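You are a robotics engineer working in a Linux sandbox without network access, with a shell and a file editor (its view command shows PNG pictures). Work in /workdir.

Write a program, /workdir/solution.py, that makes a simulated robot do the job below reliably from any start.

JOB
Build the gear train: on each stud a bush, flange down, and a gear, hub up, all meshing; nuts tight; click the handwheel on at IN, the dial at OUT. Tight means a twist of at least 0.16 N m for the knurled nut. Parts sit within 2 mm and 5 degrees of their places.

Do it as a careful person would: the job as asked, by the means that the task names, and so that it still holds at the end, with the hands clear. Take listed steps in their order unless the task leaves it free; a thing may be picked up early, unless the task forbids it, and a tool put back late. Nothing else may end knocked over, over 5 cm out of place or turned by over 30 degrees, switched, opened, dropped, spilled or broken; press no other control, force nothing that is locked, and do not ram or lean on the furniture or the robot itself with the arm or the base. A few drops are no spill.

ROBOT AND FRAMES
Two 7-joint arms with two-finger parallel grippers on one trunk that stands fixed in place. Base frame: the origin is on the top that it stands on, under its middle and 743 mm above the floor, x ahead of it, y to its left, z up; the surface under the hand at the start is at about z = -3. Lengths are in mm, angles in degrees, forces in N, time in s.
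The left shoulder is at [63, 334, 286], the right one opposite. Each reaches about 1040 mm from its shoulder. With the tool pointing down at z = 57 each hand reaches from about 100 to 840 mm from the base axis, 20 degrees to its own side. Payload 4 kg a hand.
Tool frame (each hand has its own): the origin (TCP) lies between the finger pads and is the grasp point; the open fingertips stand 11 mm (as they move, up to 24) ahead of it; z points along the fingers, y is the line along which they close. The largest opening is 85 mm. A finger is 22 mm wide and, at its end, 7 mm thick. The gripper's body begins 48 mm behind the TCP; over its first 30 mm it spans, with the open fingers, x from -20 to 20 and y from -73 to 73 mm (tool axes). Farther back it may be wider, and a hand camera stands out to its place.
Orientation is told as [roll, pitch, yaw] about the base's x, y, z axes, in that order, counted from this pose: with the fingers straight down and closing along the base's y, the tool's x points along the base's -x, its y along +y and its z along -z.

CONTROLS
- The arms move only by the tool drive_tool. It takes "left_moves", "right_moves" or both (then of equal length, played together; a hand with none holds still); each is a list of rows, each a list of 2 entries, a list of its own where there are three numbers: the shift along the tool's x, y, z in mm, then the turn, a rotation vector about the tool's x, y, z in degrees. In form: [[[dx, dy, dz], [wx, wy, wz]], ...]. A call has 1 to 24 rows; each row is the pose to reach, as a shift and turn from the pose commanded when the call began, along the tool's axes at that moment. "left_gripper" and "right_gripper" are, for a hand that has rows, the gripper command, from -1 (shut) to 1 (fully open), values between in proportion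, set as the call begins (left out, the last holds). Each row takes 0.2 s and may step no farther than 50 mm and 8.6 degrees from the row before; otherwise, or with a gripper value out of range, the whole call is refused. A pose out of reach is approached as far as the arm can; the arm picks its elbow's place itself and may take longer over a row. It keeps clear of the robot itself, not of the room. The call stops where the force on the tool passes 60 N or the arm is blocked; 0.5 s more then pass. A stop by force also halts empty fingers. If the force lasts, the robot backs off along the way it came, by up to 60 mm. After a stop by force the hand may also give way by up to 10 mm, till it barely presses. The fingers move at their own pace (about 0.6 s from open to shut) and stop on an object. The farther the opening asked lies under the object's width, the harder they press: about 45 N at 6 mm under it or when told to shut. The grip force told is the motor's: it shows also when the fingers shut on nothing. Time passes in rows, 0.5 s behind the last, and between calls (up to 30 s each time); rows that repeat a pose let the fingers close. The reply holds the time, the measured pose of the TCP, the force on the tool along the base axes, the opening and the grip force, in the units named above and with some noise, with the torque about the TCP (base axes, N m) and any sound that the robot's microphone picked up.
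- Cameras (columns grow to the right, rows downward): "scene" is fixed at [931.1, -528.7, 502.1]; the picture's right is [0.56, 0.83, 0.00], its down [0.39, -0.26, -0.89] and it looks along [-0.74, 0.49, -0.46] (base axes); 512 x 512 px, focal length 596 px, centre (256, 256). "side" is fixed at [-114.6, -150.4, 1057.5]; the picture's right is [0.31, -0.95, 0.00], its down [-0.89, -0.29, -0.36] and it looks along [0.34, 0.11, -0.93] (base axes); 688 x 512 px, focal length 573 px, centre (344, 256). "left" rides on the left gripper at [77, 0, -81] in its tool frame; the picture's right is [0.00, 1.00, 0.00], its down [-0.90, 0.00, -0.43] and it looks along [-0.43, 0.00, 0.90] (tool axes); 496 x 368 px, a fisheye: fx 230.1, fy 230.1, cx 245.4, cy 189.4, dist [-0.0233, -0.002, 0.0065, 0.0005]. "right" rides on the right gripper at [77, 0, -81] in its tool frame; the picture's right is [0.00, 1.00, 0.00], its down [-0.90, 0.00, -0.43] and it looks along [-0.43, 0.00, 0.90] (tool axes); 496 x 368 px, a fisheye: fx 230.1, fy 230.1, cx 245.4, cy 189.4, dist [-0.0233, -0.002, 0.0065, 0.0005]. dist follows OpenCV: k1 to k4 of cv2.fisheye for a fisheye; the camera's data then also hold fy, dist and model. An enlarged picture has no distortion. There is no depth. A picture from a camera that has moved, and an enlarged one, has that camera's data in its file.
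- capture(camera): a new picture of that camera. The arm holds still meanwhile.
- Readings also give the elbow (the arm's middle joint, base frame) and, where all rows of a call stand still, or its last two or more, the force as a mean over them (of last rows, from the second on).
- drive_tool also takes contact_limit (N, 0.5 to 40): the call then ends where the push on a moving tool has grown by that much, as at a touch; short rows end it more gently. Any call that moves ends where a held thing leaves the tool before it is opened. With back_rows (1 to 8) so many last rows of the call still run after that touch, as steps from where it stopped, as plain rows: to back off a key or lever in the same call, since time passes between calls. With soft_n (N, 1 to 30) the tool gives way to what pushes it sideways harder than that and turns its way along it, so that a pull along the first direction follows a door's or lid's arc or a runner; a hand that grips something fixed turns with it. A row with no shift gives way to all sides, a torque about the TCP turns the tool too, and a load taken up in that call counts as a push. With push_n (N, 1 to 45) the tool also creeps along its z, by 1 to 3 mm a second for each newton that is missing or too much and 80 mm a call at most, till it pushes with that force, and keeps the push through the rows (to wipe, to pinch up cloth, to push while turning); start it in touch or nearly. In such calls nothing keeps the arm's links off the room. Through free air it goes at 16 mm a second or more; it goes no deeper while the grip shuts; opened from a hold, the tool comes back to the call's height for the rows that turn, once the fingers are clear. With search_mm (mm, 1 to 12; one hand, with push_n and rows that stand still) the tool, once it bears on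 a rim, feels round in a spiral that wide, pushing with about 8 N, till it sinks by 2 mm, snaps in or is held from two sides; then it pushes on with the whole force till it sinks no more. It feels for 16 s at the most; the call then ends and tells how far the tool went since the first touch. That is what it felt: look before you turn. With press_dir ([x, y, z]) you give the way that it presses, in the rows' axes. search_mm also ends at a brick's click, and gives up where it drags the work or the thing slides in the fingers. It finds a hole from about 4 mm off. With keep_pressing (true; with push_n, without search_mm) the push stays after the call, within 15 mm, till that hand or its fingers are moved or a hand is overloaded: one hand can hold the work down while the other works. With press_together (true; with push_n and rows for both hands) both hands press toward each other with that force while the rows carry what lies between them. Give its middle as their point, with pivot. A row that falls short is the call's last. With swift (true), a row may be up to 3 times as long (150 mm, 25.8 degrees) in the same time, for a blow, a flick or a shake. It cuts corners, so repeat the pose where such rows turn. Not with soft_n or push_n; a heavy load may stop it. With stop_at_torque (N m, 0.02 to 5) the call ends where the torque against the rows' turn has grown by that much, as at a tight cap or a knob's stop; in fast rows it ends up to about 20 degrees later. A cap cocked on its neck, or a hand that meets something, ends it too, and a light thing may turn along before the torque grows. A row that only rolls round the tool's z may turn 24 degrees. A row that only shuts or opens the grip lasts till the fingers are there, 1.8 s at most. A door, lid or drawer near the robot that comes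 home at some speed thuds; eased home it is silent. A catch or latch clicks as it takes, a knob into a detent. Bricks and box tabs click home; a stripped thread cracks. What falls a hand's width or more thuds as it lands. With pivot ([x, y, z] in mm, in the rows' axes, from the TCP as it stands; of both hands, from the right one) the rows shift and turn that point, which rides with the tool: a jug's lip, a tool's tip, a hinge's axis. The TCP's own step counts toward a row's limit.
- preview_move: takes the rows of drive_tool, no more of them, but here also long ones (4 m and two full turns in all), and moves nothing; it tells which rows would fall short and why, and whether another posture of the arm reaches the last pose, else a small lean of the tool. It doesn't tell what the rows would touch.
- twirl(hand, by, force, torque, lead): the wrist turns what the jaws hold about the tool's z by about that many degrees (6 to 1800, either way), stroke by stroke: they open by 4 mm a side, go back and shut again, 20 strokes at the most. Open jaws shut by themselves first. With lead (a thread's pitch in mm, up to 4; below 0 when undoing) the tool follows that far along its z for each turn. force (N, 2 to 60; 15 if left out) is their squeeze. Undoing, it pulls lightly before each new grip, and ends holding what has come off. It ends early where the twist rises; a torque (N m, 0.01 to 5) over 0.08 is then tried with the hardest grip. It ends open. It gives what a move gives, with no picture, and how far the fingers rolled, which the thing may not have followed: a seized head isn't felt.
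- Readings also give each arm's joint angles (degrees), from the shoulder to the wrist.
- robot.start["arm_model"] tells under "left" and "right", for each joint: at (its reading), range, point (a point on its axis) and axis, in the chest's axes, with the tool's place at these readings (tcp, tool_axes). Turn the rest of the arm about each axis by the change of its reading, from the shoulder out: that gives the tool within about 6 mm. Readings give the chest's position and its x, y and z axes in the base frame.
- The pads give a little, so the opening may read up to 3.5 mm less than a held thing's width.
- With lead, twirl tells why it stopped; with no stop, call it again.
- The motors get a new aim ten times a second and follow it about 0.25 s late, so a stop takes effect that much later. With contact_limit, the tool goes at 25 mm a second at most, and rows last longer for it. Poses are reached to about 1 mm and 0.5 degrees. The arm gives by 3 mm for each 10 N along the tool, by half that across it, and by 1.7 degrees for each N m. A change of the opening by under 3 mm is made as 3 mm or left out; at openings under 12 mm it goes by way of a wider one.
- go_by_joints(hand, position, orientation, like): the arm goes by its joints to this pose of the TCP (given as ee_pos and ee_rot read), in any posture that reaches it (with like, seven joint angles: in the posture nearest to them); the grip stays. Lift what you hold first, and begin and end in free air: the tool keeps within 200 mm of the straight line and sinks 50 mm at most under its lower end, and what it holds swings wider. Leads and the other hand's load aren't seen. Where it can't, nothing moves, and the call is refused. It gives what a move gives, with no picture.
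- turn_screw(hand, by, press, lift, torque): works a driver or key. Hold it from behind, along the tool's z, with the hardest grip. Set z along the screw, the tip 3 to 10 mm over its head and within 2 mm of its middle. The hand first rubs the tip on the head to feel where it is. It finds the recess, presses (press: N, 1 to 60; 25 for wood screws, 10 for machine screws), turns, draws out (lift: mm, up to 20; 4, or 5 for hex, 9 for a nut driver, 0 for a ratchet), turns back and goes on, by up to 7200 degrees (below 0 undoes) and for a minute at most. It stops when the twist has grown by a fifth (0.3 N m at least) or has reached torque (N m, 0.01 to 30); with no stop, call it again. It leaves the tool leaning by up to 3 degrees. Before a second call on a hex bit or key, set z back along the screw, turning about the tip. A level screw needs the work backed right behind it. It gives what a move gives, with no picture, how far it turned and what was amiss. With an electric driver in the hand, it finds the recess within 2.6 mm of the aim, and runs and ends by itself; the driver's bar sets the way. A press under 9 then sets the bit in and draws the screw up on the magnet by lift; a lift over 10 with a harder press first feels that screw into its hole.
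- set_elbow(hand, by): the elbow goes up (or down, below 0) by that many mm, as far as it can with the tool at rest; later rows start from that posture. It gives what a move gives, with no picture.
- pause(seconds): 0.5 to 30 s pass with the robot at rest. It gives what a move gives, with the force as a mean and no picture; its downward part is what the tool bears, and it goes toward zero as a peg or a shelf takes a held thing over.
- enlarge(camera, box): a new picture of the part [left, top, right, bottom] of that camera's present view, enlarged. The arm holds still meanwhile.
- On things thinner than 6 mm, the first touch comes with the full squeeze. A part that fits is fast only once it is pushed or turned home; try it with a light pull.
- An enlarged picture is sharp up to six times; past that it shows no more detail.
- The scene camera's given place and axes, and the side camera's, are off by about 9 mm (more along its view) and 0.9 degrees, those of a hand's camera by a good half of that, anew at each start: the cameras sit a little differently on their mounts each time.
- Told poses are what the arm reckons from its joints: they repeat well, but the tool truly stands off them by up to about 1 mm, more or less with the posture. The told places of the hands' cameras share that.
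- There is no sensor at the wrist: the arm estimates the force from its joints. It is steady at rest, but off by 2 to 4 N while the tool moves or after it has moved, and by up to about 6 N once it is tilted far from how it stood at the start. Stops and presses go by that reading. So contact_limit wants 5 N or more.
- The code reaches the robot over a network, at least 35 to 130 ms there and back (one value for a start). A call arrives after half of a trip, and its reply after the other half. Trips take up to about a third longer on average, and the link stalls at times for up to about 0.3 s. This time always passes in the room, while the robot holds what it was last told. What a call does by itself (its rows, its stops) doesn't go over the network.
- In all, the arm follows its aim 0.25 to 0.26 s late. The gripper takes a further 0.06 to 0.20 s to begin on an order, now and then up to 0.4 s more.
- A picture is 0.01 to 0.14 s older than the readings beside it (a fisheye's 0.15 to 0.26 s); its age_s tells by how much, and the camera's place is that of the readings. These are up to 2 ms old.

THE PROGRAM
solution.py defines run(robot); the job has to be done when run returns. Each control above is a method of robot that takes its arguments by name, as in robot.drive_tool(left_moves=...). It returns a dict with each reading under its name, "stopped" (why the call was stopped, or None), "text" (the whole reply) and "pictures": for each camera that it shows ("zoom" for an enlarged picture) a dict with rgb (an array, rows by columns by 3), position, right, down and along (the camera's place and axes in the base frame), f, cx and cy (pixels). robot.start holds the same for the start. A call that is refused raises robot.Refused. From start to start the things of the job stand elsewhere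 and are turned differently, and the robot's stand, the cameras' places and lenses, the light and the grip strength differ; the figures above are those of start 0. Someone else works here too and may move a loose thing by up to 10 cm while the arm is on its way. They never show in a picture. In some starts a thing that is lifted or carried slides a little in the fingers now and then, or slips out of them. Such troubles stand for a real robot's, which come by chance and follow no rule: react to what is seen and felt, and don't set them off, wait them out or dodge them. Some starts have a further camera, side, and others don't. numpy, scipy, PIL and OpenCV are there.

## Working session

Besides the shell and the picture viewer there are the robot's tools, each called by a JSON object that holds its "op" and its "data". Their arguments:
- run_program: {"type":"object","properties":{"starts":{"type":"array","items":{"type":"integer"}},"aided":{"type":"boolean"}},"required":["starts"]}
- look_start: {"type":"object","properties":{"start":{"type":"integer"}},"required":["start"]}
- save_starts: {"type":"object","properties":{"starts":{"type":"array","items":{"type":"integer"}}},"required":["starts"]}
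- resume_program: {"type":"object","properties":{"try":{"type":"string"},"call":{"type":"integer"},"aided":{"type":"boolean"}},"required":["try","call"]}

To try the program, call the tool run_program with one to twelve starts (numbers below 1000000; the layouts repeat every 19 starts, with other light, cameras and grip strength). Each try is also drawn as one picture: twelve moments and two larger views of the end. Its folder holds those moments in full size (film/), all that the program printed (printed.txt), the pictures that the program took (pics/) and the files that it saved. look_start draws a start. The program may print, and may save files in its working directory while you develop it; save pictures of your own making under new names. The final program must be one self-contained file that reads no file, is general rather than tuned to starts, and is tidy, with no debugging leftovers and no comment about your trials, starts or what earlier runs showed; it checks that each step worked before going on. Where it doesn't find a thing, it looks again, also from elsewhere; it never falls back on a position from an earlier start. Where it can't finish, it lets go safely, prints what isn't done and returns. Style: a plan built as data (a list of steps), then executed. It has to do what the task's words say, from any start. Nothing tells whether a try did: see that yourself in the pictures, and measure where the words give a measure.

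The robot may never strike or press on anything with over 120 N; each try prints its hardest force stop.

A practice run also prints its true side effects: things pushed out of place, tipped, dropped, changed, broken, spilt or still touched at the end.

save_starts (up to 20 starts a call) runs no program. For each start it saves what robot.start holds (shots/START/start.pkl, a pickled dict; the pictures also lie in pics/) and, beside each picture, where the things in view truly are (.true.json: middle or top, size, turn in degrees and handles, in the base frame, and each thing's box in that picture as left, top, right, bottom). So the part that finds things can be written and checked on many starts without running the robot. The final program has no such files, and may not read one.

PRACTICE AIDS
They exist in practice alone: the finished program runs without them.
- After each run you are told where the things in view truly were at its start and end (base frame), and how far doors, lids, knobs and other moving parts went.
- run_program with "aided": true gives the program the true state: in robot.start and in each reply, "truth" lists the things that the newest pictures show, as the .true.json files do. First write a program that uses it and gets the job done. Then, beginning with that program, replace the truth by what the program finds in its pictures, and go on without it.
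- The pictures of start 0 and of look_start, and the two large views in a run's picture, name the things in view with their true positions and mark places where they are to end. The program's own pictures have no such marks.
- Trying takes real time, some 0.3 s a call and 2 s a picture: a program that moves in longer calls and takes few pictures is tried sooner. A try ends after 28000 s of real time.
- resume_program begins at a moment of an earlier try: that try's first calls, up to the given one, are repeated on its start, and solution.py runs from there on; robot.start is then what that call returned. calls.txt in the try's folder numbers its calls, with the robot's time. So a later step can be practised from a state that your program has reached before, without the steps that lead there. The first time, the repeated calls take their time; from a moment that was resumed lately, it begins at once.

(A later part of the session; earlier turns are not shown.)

View /workdir/v/m.png

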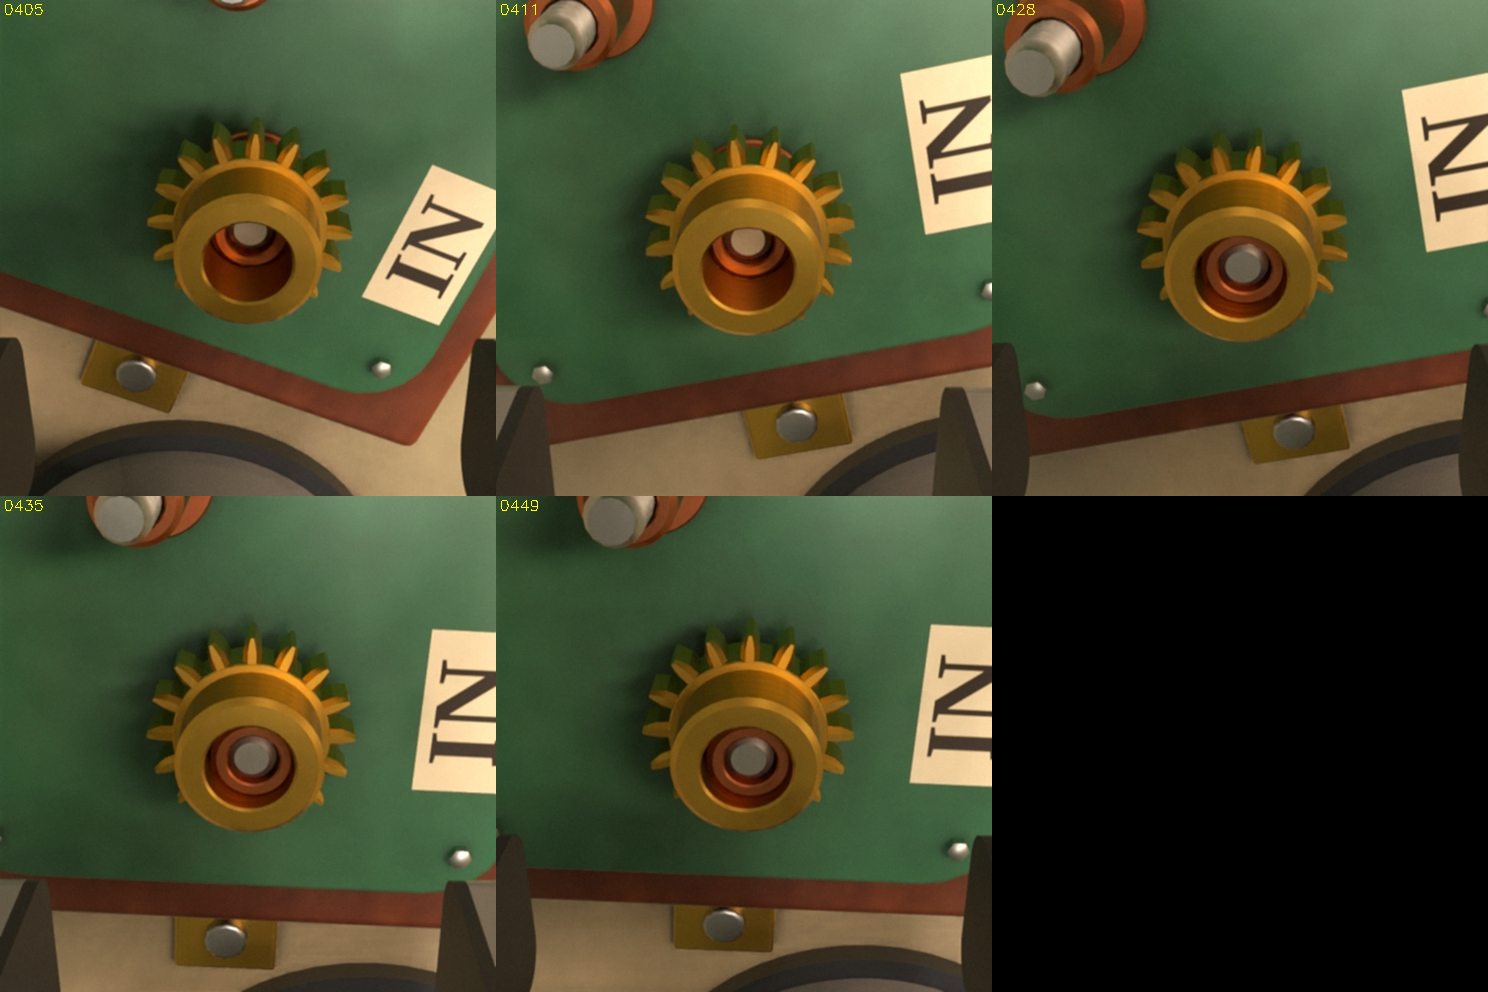

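```bash
cd /workdir && wc -l src/*.py && cat build.sh && cat src/a_head.py src/a2_parts.py src/b_arm.py src/c_room.py
```

```text
   45 src/a2_parts.py
   72 src/a_head.py
  131 src/b_arm.py
  100 src/c_room.py
   59 src/d_view.py
   26 src/e_board.py
  111 src/f_fit.py
  312 src/g_cell.py
  259 src/h_see.py
  284 src/i_work.py
   46 src/j_plan.py
   54 src/x_exp1.py
   15 src/x_exp2.py
   35 src/x_exp3.py
   67 src/y_dev.py
 1616 total
#!/bin/bash
cd /workdir/src
cat a_head.py a2_parts.py b_arm.py c_room.py d_view.py e_board.py f_fit.py g_cell.py h_see.py i_work.py j_plan.py "$@" y_dev.py > ../solution.py
cp ../solution.py ../lib_t.py
"""Builds the gear train: bushes, gears, knurled nuts, handwheel and dial.

Lengths are in mm, angles in degrees, places in the base frame unless told otherwise.
"""
import itertools
from dataclasses import dataclass, field

import cv2
import numpy as np
from scipy import ndimage
from scipy.optimize import least_squares
from scipy.spatial.transform import Rotation

UP = np.array([0.0, 0.0, 1.0])
POINTING_DOWN = np.diag([-1.0, 1.0, -1.0])


class Trouble(Exception):
    """A step did not work out this time."""


class Dropped(Trouble):
    """The held part has left the fingers."""

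    def __init__(self, part):
        super().__init__(f"the {part.shape.name} is not in the fingers any more")
        self.part = part


# ---------------------------------------------------------------- geometry

def unit(v):
    return v / (np.linalg.norm(v, axis=-1, keepdims=True) + 1e-12)


def turn(vector):
    return Rotation.from_rotvec(vector, degrees=True).as_matrix()


def turn_vector(matrix):
    return Rotation.from_matrix(matrix).as_rotvec(degrees=True)


def apply(matrices, vectors):
    return (matrices @ np.asarray(vectors, float)[..., None])[..., 0]


def tool_axes(yaw, lean=0.0):
    """Tool axes for a yaw, and a lean about the closing line that lifts the camera's side."""
    yaw, lean = np.broadcast_arrays(np.asarray(yaw, float), np.asarray(lean, float))
    return turn(yaw[..., None] * UP) @ turn(lean[..., None] * [0, 1, 0]) @ POINTING_DOWN


def heading(angle):
    angle = np.radians(angle)
    return np.stack([np.cos(angle), np.sin(angle), np.zeros_like(angle)], -1)


def bearing(v):
    return np.degrees(np.arctan2(v[..., 1], v[..., 0]))


def apart(a, b):
    """Distance as seen from above."""
    return np.linalg.norm(np.asarray(a)[..., :2] - np.asarray(b)[..., :2], axis=-1)


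def combinations(*choices):
    """Every combination of the choices, as one flat array for each of them."""
    return [grid.ravel() for grid in np.meshgrid(*choices, indexing="ij")]


# ---------------------------------------------------------------- the kit

@dataclass(frozen=True)
class Shape:
    """A round part, measured along its axis from its foot. Levels are heights over the plate."""
    name: str
    rings: tuple                # (radius, height) of its circular edges
    drums: tuple                # (radius, from, to) of its cylinders; the first is the one to grip
    radius: float
    height: float
    grip_height: float = 0.0    # the fingertips stay this far above the foot
    caught: float = 0.0         # with its foot under this level, it has passed the rim it goes over
    home: float = 0.0           # the level of its foot in the finished train
    teeth: int = 0

    @property
    def width(self):
        return 2 * self.drums[0][0]


# With teeth of module 2, a gear's pitch radius equals their number. All have the same hub.
GEARS = [Shape(f"{name} gear", ((7.45, 20.4), (12.1, 19.8), (11.2, 21)), ((12.1, 9, 19.8),),
               teeth + 1.5, 21, grip_height=10.5, caught=22, home=2.8, teeth=teeth)
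         for name, teeth in zip(("smallest", "small", "medium", "large", "largest"), range(16, 33, 4))]
BUSH = Shape("bush", ((4.3, 24), (6.2, 24.5), (7, 23.2), (10.4, 2.8)), ((7, 3, 23.2), (10.4, 0, 2.8)),
             10.5, 24.5, grip_height=8, caught=18, home=0)
NUT = Shape("nut", ((4.4, 15.7), (11.1, 16), (11.5, 0.8)), ((11.5, 0.8, 15),),
            11.5, 16, grip_height=4, caught=34, home=24.5)
HANDWHEEL = Shape("handwheel", ((24.9, 17.8), (23, 19.8), (24.9, 10.5)), ((24.9, 10.5, 17.8), (15, 0, 10.5)),
                  25, 43, grip_height=5, caught=21.5, home=18.2)
DIAL = Shape("dial", ((20.2, 20), (22, 18.6), (22, 8.5)), ((22, 8.5, 18.6), (15, 0, 8.5)),
             22, 20, grip_height=5, caught=21.5, home=18.2)
KIT = [BUSH] * 5 + GEARS + [NUT] * 3 + [HANDWHEEL, DIAL]
KNOB, KNOB_CIRCLE = Shape("knob", ((2.5, 43), (5, 40)), ((5, 28, 40),), 5, 43), 19
WHEEL_FACE = 20     # height of the flat top of the handwheel and of the dial
THREAD_PITCH, NUT_TORQUE = 1.25, 0.3

PLATE_HALF, PLINTH_HALF, PLATE_HEIGHT = np.array([130, 55]), np.array([144, 69]), 24.0
LABELS = [((-90, -43), (16, 10)), ((0, -47), (41, 6)), ((91, -43), (22, 10))]
PLAIN_STUD = Shape("stud", ((2.9, 24), (4, 22.4)), ((4, 18, 22.4),), 4, 24)
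THREADED_STUD = Shape("stud", ((3.1, 36.6), (4, 34.9)), ((4, 28, 34.9),), 4, 36.6)
STUDS = [PLAIN_STUD] + [THREADED_STUD] * 3 + [PLAIN_STUD]    # from IN to OUT
BENCH_HALF = np.array([636, 395])


# ---------------------------------------------------------------- arm model

# Spheres that cover a stretched arm: joints before it, sideways, height over the shoulder, radius.
ARM_SPHERES = np.array([
    (0, 0, -250, 56), (0, 0, -200, 56), (0, 0, -150, 54), (0, 0, -100, 54), (1, -14, -50, 56),
    (1, -22, 0, 56), (2, 34, 0, 56), (2, 42, 65, 52), (2, 28, 130, 54), (2, 12, 185, 54),
    (3, 12, 240, 54), (3, 28, 295, 54), (3, 42, 355, 52), (3, 34, 421, 56), (4, -24, 421, 56),
    (4, -32, 480, 48), (4, -20, 535, 46), (4, -4, 585, 44), (5, 0, 635, 44), (5, 16, 685, 44),
    (5, 24, 735, 46), (6, -26, 735, 46), (6, -18, 785, 44), (6, 0, 830, 44)], float)
COLUMN = 6      # so many of them stand over the arm's foot
FOREARM = 17    # from this one on they can meet that column
# Spheres that cover the gripper's body and the cameras, in the tool frame.
HAND_SPHERES = np.array([
    (0, 0, -175, 46), (0, 0, -140, 45), (0, 0, -108, 43), (0, -18, -68, 24), (0, 18, -68, 24),
    (52, -26, -160, 27), (52, 26, -160, 27), (84, 0, -96, 27), (-40, 0, -115, 24)], float)


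def fingertip(opening):
    """How far the fingertips stand ahead of the TCP."""
    return float(np.interp(opening, [0, 15, 30, 45, 60, 72, 85],
                           [24.3, 24.0, 23.0, 21.2, 18.3, 15.2, 11.0]))


def finger_spheres(opening):
    tip, y = fingertip(opening), opening / 2
    one = np.array([
        (-7, y + 3.5, tip - 4, 5), (7, y + 3.5, tip - 4, 5), (0, y + 3.5, tip - 20, 11.5),
        (0, y + 10, tip - 42, 16), (0, 30 + 0.55 * y, tip - 64, 20), (0, 46, -80, 22)])
    return np.vstack([one, one * [1, -1, 1, 1]])


class Arm:
    """Kinematics of one arm, for whole batches of postures at a time."""

    def __init__(self, name, model, chest):
        self.name = name
        self.low, self.high = np.array(model["range"]).T
        points = np.vstack([model["point"], model["tcp"]]) + chest
        axes = unit(np.vstack([model["axis"], model["tool_axes"]]))
        for j, angle in enumerate(model["at"]):
            back = turn(-angle * axes[j])
            points[j + 1:] = (points[j + 1:] - points[j]) @ back.T + points[j]
            axes[j + 1:] = axes[j + 1:] @ back.T
        self.points, self.tcp = points[:7], points[7]
        self.axes, self.hand = axes[:7], Rotation.from_matrix(axes[7:].T).as_matrix()
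        self.shoulder = np.r_[points[0, :2], points[1, 2]]
        self.lengths = np.diff(points[[1, 3, 5, 7], 2])
        side = np.sign(self.shoulder[1])
        self.body = self.shoulder + ARM_SPHERES[:, :3] * [0, side, 1]

    def links(self, q):
        """Turn and shift of the foot and each link, away from the stretched arm."""
        q = np.atleast_2d(q)
        turns, shifts = [np.tile(np.eye(3), (len(q), 1, 1))], [np.zeros((len(q), 3))]
        for j in range(7):
            step = turn(q[:, j, None] * self.axes[j])
            shifts.append(shifts[-1] + apply(turns[-1], self.points[j] - step @ self.points[j]))
            turns.append(turns[-1] @ step)
        return np.stack(turns, 1), np.stack(shifts, 1)

    def tool(self, q):
        turns, shifts = self.links(q)
        return turns[:, 7] @ self.tcp + shifts[:, 7], turns[:, 7] @ self.hand

    def spheres(self, q, opening, load=None):
        """Centres and radii of the spheres that cover the arm and, if given, its load."""
        turns, shifts = self.links(q)
        link = ARM_SPHERES[:, 0].astype(int)
        hand = np.vstack([HAND_SPHERES, finger_spheres(opening)] + ([] if load is None else [load]))
        stretched = hand[:, :3] @ self.hand.T + self.tcp
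        centres = [apply(turns[:, link], self.body) + shifts[:, link],
                   stretched @ turns[:, 7].transpose(0, 2, 1) + shifts[:, 7:]]
        return np.concatenate(centres, 1), np.r_[ARM_SPHERES[:, 3], hand[:, 3]]

    def slack(self, q):
        """How far the nearest joint is from its stop."""
        return np.minimum(q - self.low, self.high - q).min(-1)

    def follow(self, q, places, axes, rounds=5):
        """The postures next to q that give these tool poses, and which of them do."""
        q = np.array(q, float, ndmin=2)
        for _ in range(rounds):
            turns, shifts = self.links(q)
            tcp = turns[:, 7] @ self.tcp + shifts[:, 7]
            twist = turn_vector(axes @ (turns[:, 7] @ self.hand).transpose(0, 2, 1))
            miss = np.hstack([places - tcp, 300 * np.radians(twist)])
            spin = apply(turns[:, :7], self.axes)
            lever = tcp[:, None] - apply(turns[:, :7], self.points) - shifts[:, :7]
            rates = np.concatenate([np.cross(spin, lever), 300 * spin], 2)
            normal = rates.transpose(0, 2, 1) @ rates + 30 * np.eye(6)
            q += np.clip(np.degrees(rates @ np.linalg.solve(normal, miss[..., None]))[..., 0], -25, 25)
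        return q, (np.linalg.norm(miss, axis=1) < 1) & (self.slack(q) > 2)

    def postures(self, places, axes, swivels=(0, -25, 25, -50, 50, -75, 75)):
        """All kinds of postures for a batch of tool poses, and the pose that each one serves."""
        upper, fore, hand = self.lengths
        reach = places - hand * axes[:, :, 2] - self.shoulder
        span = np.linalg.norm(reach, axis=1)
        index, swivel = combinations(np.flatnonzero((span > 240) & (span < upper + fore - 3)),
                                     np.radians(swivels))
        if not len(index):
            return np.zeros((0, 7)), index
        reach, span = reach[index], span[index, None]
        along = reach / span
        level = unit(np.cross(along, UP))
        out = np.cos(swivel)[:, None] * np.cross(level, along) + np.sin(swivel)[:, None] * level
        cosine = (upper ** 2 + span ** 2 - fore ** 2) / (2 * upper * span)
        first = cosine * along + np.sqrt(1 - cosine ** 2) * out
        second = unit(reach - upper * first)
        hinge = unit(np.cross(first, second))
        bend = np.degrees(np.arccos(np.sum(first * second, 1, keepdims=True)))
        forearm = np.stack([np.cross(hinge, second), hinge, second], 1)
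        shoulders = self.ball_joint(np.stack([np.cross(hinge, first), hinge, first], 2))
        wrists = self.ball_joint(forearm @ axes[index] @ self.hand.T)
        q = np.vstack([np.hstack([s, bend, w]) for s in shoulders for w in wrists])
        q, index = q * np.sign(self.axes.sum(1)), np.tile(index, 4)
        keep = self.slack(q) > 0
        if not keep.any():
            return q[keep], index[keep]
        q, good = self.follow(q[keep], places[index[keep]], axes[index[keep]], 4)
        return q[good], index[keep][good]

    @staticmethod
    def ball_joint(m):
        """Both sets of z, y, z angles that make up these turns."""
        a = np.arctan2(m[:, 1, 2], m[:, 0, 2])
        rest = np.cos(a)[:, None] * m[:, 1] - np.sin(a)[:, None] * m[:, 0]
        one = np.degrees([a, np.arccos(np.clip(m[:, 2, 2], -1, 1)), np.arctan2(rest[:, 0], rest[:, 1])]).T
        return one, (one * [1, -1, 1] + [0, 180, 0]) % 360 - 180


# ---------------------------------------------------------------- obstacles and paths

@dataclass
class Solid:
    """A box whose edges along its third axis are rounded; fully rounded, it is a cylinder."""
    centre: tuple
    half: tuple
    rounding: float = 0.0
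    axes: np.ndarray = field(default_factory=lambda: np.eye(3))

    def distance(self, points):
        over = np.abs((points - self.centre) @ self.axes) - self.half
        flat = self.corner(over[..., 0] + self.rounding, over[..., 1] + self.rounding)
        return self.corner(flat - self.rounding, over[..., 2])

    @staticmethod
    def corner(a, b):
        return np.hypot(np.maximum(a, 0), np.maximum(b, 0)) + np.minimum(np.maximum(a, b), 0)


# The robot's mast (foot, neck, plate, boss, pole, head) and the plates under its arms.
TRUNK = [Solid((0, 0, 20), (53, 53, 30), 53), Solid((0, 0, 65), (40, 40, 22), 40),
         Solid((-18, 0, 98), (97, 34, 16), 12), Solid((-76, 0, 104), (39, 39, 22), 39),
         Solid((-78, 0, 420), (20, 20, 325), 20, turn([0, -14.2, 0])),
         Solid((-135, 0, 790), (70, 75, 100), 20),
         Solid((60, 330, -3), (52, 52, 6)), Solid((60, -330, -3), (52, 52, 6))]
MAST_SPHERES = np.array([(0, 0, 20, 60), (0, 0, 65, 45), (-135, 0, 790, 110)]
                        + [(x, 0, 100, 40) for x in (-78, -40, 0, 30, 55)]
                        + [(-0.253 * z, 0, 112 + z, 22) for z in range(0, 620, 20)])


def sphere_gaps(centres, radii, others, other_radii):
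    """For each posture of a batch, the least gap between two sets of spheres."""
    squares = (np.sum(centres ** 2, -1)[..., None] + np.sum(others ** 2, -1)[..., None, :]
               - 2 * centres @ np.swapaxes(others, -1, -2))
    return (np.sqrt(np.maximum(squares, 0)) - radii[:, None] - other_radii).min((-2, -1))


def between(a, b, step=2.5):
    return np.linspace(a, b, int(np.abs(b - a).max() / step) + 2)


def find_path(arm, start, goal, gaps, rng, wanted=25.0):
    """Joint waypoints from start to goal along which gaps(postures) stays wide enough."""
    ends = np.array([start, goal])
    at_ends = gaps(ends)

    def free(q):
        away = np.linalg.norm(q[:, None] - ends, axis=-1)
        return gaps(q) > np.minimum((at_ends - 2 + 0.25 * away).min(1), wanted)

    def grow(tree, aim):
        nodes, parents = tree
        near = int(np.argmin(np.linalg.norm(np.array(nodes) - aim, axis=1)))
        steps = between(nodes[near], aim)[1:]
        clear = free(steps)
        count = len(steps) if clear.all() else int(np.argmin(clear) * 0.8)
        if count:
            nodes.append(steps[count - 1])
            parents.append(near)
        return count > 0, clear.all()

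    def branch(tree):
        chain = [len(tree[0]) - 1]
        while chain[-1]:
            chain.append(tree[1][chain[-1]])
        return [tree[0][i] for i in chain]

    if free(between(start, goal)).all():
        return [start, goal]
    trees = ([start], [0]), ([goal], [0])
    for attempt in range(700):
        own, other = trees[attempt % 2], trees[1 - attempt % 2]
        aim = start + rng.random(7) * (goal - start) + rng.normal(0, 12 + attempt / 10, 7)
        if grow(own, np.clip(aim, arm.low + 5, arm.high - 5))[0] and grow(other, own[0][-1])[1]:
            break
    else:
        return None
    path = branch(trees[0])[::-1] + branch(trees[1])[1:]
    for _ in range(60):
        i, j = np.sort(rng.integers(0, len(path) - 1, 2))
        a, b = (path[k] + rng.random() * (path[k + 1] - path[k]) for k in (i, j))
        if i < j and free(between(a, b)).all():
            path = path[:i + 1] + [a, b] + path[j + 1:]
    short = [0]
    while short[-1] < len(path) - 1:
        short.append(next(j for j in range(len(path) - 1, short[-1], -1)
                          if j == short[-1] + 1 or free(between(path[short[-1]], path[j])).all()))
    return [path[i] for i in short]


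def gentle_legs(arm, a, b):
    """Splits a joint move till the tool neither swings wide nor sinks on any leg."""
    places = arm.tool(np.linspace(a, b, 15))[0]
    swing = np.linalg.norm(places - np.linspace(places[0], places[-1], 15), axis=1).max()
    if swing < 170 and places[:, 2].min() > places[[0, -1], 2].min() - 35:
        return [b]
    return gentle_legs(arm, a, (a + b) / 2) + gentle_legs(arm, (a + b) / 2, b)
```

```bash
cd /workdir && cat src/g_cell.py
```

```text
# ---------------------------------------------------------------- the robot in its room

@dataclass(eq=False)
class Part:
    shape: Shape
    foot: np.ndarray
    axis: np.ndarray = field(default_factory=UP.copy)
    mark: np.ndarray = field(default_factory=lambda: np.zeros(3))   # toward a tooth or the knob
    stud: int = None                                                # where it is fitted

    def carried(self, place, axes):
        return Part(self.shape, place + axes @ self.foot, axes @ self.axis, axes @ self.mark)

    def solids(self):
        shape = self.shape
        if self.axis[2] < 0.95:
            size = np.hypot(shape.radius, shape.height / 2)
            return [Solid(self.foot + self.axis * shape.height / 2, (size,) * 3, size)]
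        tiers = [(shape.width / 2, shape.height), (shape.radius, shape.drums[0][1])]
        return [Solid(self.foot + UP * top / 2, (r, r, top / 2), r) for r, top in tiers]


@dataclass
class Way:
    """A way in for one hand: tool poses and postures, from free air to the work."""
    cost: float
    hand: "Hand"
    index: int
    places: np.ndarray
    axes: np.ndarray
    postures: np.ndarray


class Hand:
    """One arm with its gripper and camera."""

    def __init__(self, name, robot, readings):
        self.name, self.robot, self.readings = name, robot, readings
        self.arm = Arm(name, readings["arm_model"][name], readings["chest position"])
        self.aim = self.pose()
        self.lens = View(readings["pictures"][name])
        self.eye = self.aim[1].T @ (self.lens.place - self.aim[0]), self.aim[1].T @ self.lens.axes
        self.mount = np.zeros(6)
        self.studs = None       # their feet, as this arm reckons places
        self.load = None        # the held part, in the tool frame
        self.way_out = []       # places that lead back to free air
        self.settled = True

    def reading(self, what):
        return np.array(self.readings[f"{self.name}_{what}"], float)

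    def joints(self):
        return self.reading("joint angles")

    def width(self):
        return float(self.reading("width"))

    def pose(self):
        axes = Rotation.from_euler("xyz", self.reading("ee_rot"), degrees=True).as_matrix()
        return self.reading("ee_pos"), axes @ POINTING_DOWN

    def held(self):
        return self.load.carried(*self.pose())

    def hold(self, part):
        place, axes = self.pose()
        self.load = part.carried(-place @ axes, axes.T)

    def level(self):
        """How high the held part's foot is above the plate."""
        return self.held().foot[2] - self.studs[0, 2]

    def spheres(self, q=None, opening=None):
        load = None
        if self.load:
            shape = self.load.shape
            load = [np.r_[self.load.foot + self.load.axis * shape.drums[0][2] * 0.6, shape.radius + 2]]
        return self.arm.spheres(self.joints() if q is None else q, opening or self.width(), load)

    def act(self, control, **arguments):
        """Runs a control that moves the arm and notes where it has ended."""
        try:
            reply = getattr(self.robot, control)(**arguments)
        except self.robot.Refused as refusal:
            raise Trouble(f"{control} was refused: {refusal}") from refusal
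        self.readings.update(reply)
        self.aim, self.settled = self.pose(), False
        if self.load and ("left the tool" in str(reply["stopped"]) or self.width() < 0.4 * self.load.shape.width):
            part, self.load = self.held(), None
            raise Dropped(part)
        return reply

    def swing(self, q):
        (place,), (axes,) = self.arm.tool(q)
        angles = Rotation.from_matrix(axes @ POINTING_DOWN).as_euler("xyz", degrees=True)
        reply = self.act("go_by_joints", hand=self.name, position=place.tolist(),
                         orientation=angles.tolist(), like=q.tolist())
        if reply["stopped"]:
            raise Trouble(reply["stopped"])
        self.aim = place, axes

    def rows(self, place, axes, step):
        shift, twist = (place - self.aim[0]) @ self.aim[1], turn_vector(self.aim[1].T @ axes)
        count = min(int(max(np.linalg.norm(shift) / step, np.linalg.norm(twist) / 7)) + 1, 24)
        return [[(shift * k / count).tolist(), (twist * k / count).tolist()] for k in range(1, count + 1)]

    def glide(self, place, axes=None, step=25, opening=None, **manner):
        """Moves the tool in a straight line."""
        start, axes = self.aim[0], self.aim[1] if axes is None else axes
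        manner[f"{self.name}_moves"] = self.rows(place, axes, step)
        if opening is not None:
            manner[f"{self.name}_gripper"] = float(np.clip(opening / 42.5 - 1, -1, 1))
        reply = self.act("drive_tool", **manner)
        if not reply["stopped"] and "push_n" not in manner:
            self.aim = place, axes
        elif "on the row's line" in str(reply["stopped"]):
            line = unit(place - start)
            self.aim = start + line * (line @ (self.aim[0] - start)), axes
        return reply

    def can_glide(self, places, axes):
        rows = [self.rows(place, turned, np.inf)[-1] for place, turned in zip(places, axes)]
        return "fall short" not in self.robot.preview_move(**{f"{self.name}_moves": rows})["text"]

    def grip(self, opening):
        return self.glide(self.aim[0], opening=opening)

    def withdraw(self):
        while self.way_out:
            self.glide(self.way_out.pop(0))

    def settle(self):
        if not self.settled:
            self.readings.update(self.robot.pause(seconds=0.5))
            self.settled = True

    def outlook(self, place, axes):
        """The camera as it stands with the tool at this pose."""
        self.lens.told = place + axes @ self.eye[0], axes @ self.eye[1]
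        return self.lens.remount(self.mount)

    def look(self):
        self.settle()
        return View(self.robot.capture(camera=self.name)["pictures"][self.name], self.mount)

    def close_up(self, place, reach):
        """An enlarged picture of what lies within the reach of a place."""
        self.settle()
        lens = self.outlook(*self.pose())
        if not lens.shows(place):
            raise Trouble("the place to look at is out of the camera's view")
        half = int(np.clip(reach * lens.f[0] / np.linalg.norm(place - lens.place), 36, 180))
        u, v = np.clip(lens.pixels(place), half, lens.size - half).astype(int).tolist()
        reply = self.robot.enlarge(camera=self.name, box=[u - half, v - half, u + half, v + half])
        return View(reply["pictures"]["zoom"], self.mount)


class Cell:
    """What is known of the bench and the things on it, and safe travel among them."""

    CRUISE = 85     # on their travels the arms stay this far above the bench, plus a margin

    def __init__(self, robot):
        self.robot = robot
        readings = dict(robot.start)
        self.hands = [Hand(name, robot, readings) for name in ("left", "right")]
        self.middle, self.yaw = None, None      # of the bench top, where the board is fixed
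        self.parts = []
        self.last_seen = None                   # where a part went missing
        self.train = None                       # the gear for each stud
        self.attempt = 0                        # at the present step
        self.rng = np.random.default_rng(0)

    def whim(self, count):
        """Chance costs, so that another attempt goes about it in another way."""
        return self.rng.uniform(0, 25 * self.attempt, count)

    def fitted(self, shape, stud):
        return next((part for part in self.parts if part.shape is shape and part.stud == stud), None)

    def expect_below(self, part):
        """Notes where a part that has left the fingers is to be looked for first."""
        spans = apart(self.hands[0].studs, part.foot)
        part.axis = UP
        if spans.min() < 5 and part.foot[2] < self.middle[2] + 80:
            part.stud = int(spans.argmin())
        else:
            part.foot[2] = self.middle[2] + PLATE_HEIGHT * (np.abs(self.on_bench(part.foot)[:2]) < PLINTH_HALF).all()
        self.parts.append(part)

    def other(self, hand):
        return self.hands[hand is self.hands[0]]

    def on_bench(self, points):
        """Places in the bench's frame: x from IN to OUT, y toward the wall behind it."""
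        return (points - self.middle) @ turn(self.yaw * UP)

    def bench_solid(self, centre, half):
        axes = turn(self.yaw * UP)
        return Solid(self.middle + axes @ centre, half, 0, axes)

    def board(self):
        return self.bench_solid([0, 0, 0], np.r_[PLINTH_HALF, PLATE_HEIGHT])

    def gaps(self, hand, q, opening=None, things=None, alone=False):
        """The least gap to anything for each posture. Given the things on the bench to keep clear
        of, the hand may go low; if alone, the other arm is taken to make way."""
        centres, radii = hand.spheres(q, opening)
        others, other_radii = self.other(hand).spheres()
        count = COLUMN if alone else None
        wrist = len(ARM_SPHERES) - 1
        gaps = [sphere_gaps(centres[:, FOREARM:], radii[FOREARM:], centres[:, :COLUMN], radii[:COLUMN]),
                sphere_gaps(centres[:, wrist:], radii[wrist:], centres[:, COLUMN:14], radii[COLUMN:14])]
        centres, radii = centres[:, COLUMN:], radii[COLUMN:]
        gaps.append(sphere_gaps(centres, radii, others[:, :count], other_radii[:count]))
        local = self.on_bench(centres)
        room = [BENCH_HALF[1] + 30 - local[..., 1], BENCH_HALF[0] + 110 + local[..., 0],
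                self.bench_solid([1250, 0, 0], (500, 600, 250)).distance(centres)]
        room += [solid.distance(centres) for solid in TRUNK]
        gaps.append((np.min(room, 0) - radii).min(1))
        heights = local[..., 2] - radii
        if things is None:
            return np.min(gaps + [heights.min(1) - self.CRUISE], 0)
        low = slice(wrist - COLUMN, -1 if hand.load else None)
        gaps += [heights[:, :low.start].min(1) - 45, (heights + 50 * (radii < 15))[:, low].min(1)]
        gaps += [2 * (solid.distance(centres[:, low]) - radii[low]).min(1) for solid in things]
        return np.min(gaps, 0)

    def things_near(self, places, skip=()):
        parts = [part for part in self.parts if part not in skip and apart(part.foot, places).min() < 260]
        return [self.board()] + [solid for part in parts for solid in part.solids()]

    def ways(self, hand, places, axes, costs, opening=None, things=None):
        """The clear ones among candidate rows of tool poses, each in its best postures."""
        axes = np.broadcast_to(axes if axes.ndim == 4 else axes[:, None], places.shape + (3,))
        q, index = hand.arm.postures(places[:, -1], axes[:, -1])
        postures, gaps = np.zeros((len(q), 0, 7)), np.full(len(q), 60.0)
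        for k in reversed(range(places.shape[1])):
            if not len(q):
                return []
            q, good = hand.arm.follow(q, places[index, k], axes[index, k])
            gaps = np.minimum(gaps, self.gaps(hand, q, opening, things if k else None, alone=True))
            keep = good & (gaps > 2)
            q, index, gaps = q[keep], index[keep], gaps[keep]
            postures = np.concatenate([q[:, None], postures[keep]], 1)
        costs = (np.broadcast_to(costs, len(places))[index] + 900 / (gaps + 3)
                 + 300 / hand.arm.slack(postures).min(1) + np.abs(postures[:, -1, 1]) / 8
                 + np.linalg.norm(q - hand.joints(), axis=1) / 10)
        return [Way(costs[i], hand, index[i], places[index[i]], axes[index[i]], postures[i])
                for i in np.argsort(costs)[:60]]

    def hidden(self, view, points, hand=None, q=None, margin=0.0):
        """Which points the robot hides from a camera, with one arm in posture q if given."""
        bodies = [each.spheres(q if each is hand else None) for each in self.hands]
        centres = np.vstack([body[0][0] for body in bodies] + [MAST_SPHERES[:, :3]]) - view.place
        radii = np.concatenate([body[1] for body in bodies] + [MAST_SPHERES[:, 3]])
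        ranges = np.linalg.norm(centres, axis=1)
        ahead = ranges > radii + 8
        along = unit(points - view.place) @ centres[ahead].T
        reach = np.linalg.norm(points - view.place, axis=-1, keepdims=True)
        nearest = np.clip(along, 0, reach)
        misses = ranges[ahead] ** 2 - 2 * nearest * along + nearest ** 2
        return (misses < (radii + margin * ranges)[ahead] ** 2).any(-1)

    def travel(self, hand, goal):
        """Takes the arm to a posture, if there is a path."""
        path = find_path(hand.arm, hand.joints(), goal, lambda q: self.gaps(hand, q), self.rng)
        for a, b in itertools.pairwise(path or []):
            for q in gentle_legs(hand.arm, a, b):
                hand.swing(q)
        return path is not None

    def make_room(self, hand, postures, wanted=70):
        """Parks the other arm if it stands too near these postures or the path to them."""
        idle = self.other(hand)
        centres, radii = hand.spheres(np.vstack([postures, between(hand.joints(), postures[0], 15)]))
        radii = np.tile(radii, (len(centres), 1))
        radii[len(postures):] -= 40

        def room(q):
            return sphere_gaps(*idle.spheres(q), centres.reshape(1, -1, 3), radii.ravel())

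        if room(idle.joints())[0] > wanted:
            return
        q = np.column_stack(combinations(np.arange(-165, 166, 15), [-25, 0, 25], [0], [45, 90, 120],
                                         [0], [0], [idle.joints()[6]])).astype(float)
        q[:, 5] = np.minimum(180 - q[:, 1] - q[:, 3], 110)
        q = q[self.gaps(idle, q) > 15]
        costs = np.linalg.norm(q - idle.joints(), axis=1) / 5 - np.minimum(room(q), 250)
        costs -= np.minimum(apart(idle.arm.tool(q)[0], self.middle), 600) / 4
        for i in np.argsort(costs)[:4]:
            if self.travel(idle, q[i]):
                return

    def enter(self, ways, what):
        """Travels to the start of the best way that the robot can follow, and returns it."""
        tried = []
        for way in sorted(ways, key=lambda way: way.cost):
            hand = way.hand
            if len(tried) == 8:
                break
            if any(old.hand is hand and np.abs(old.postures - way.postures).max() < 20 for old in tried):
                continue
            tried.append(way)
            self.make_room(hand, way.postures)
            if self.gaps(hand, way.postures, things=[]).min() < 0 or not self.travel(hand, way.postures[0]):
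                continue
            if len(way.places) == 1 or hand.can_glide(way.places[1:], way.axes[1:]):
                return way
        raise Trouble(f"no clear way to {what}")
```

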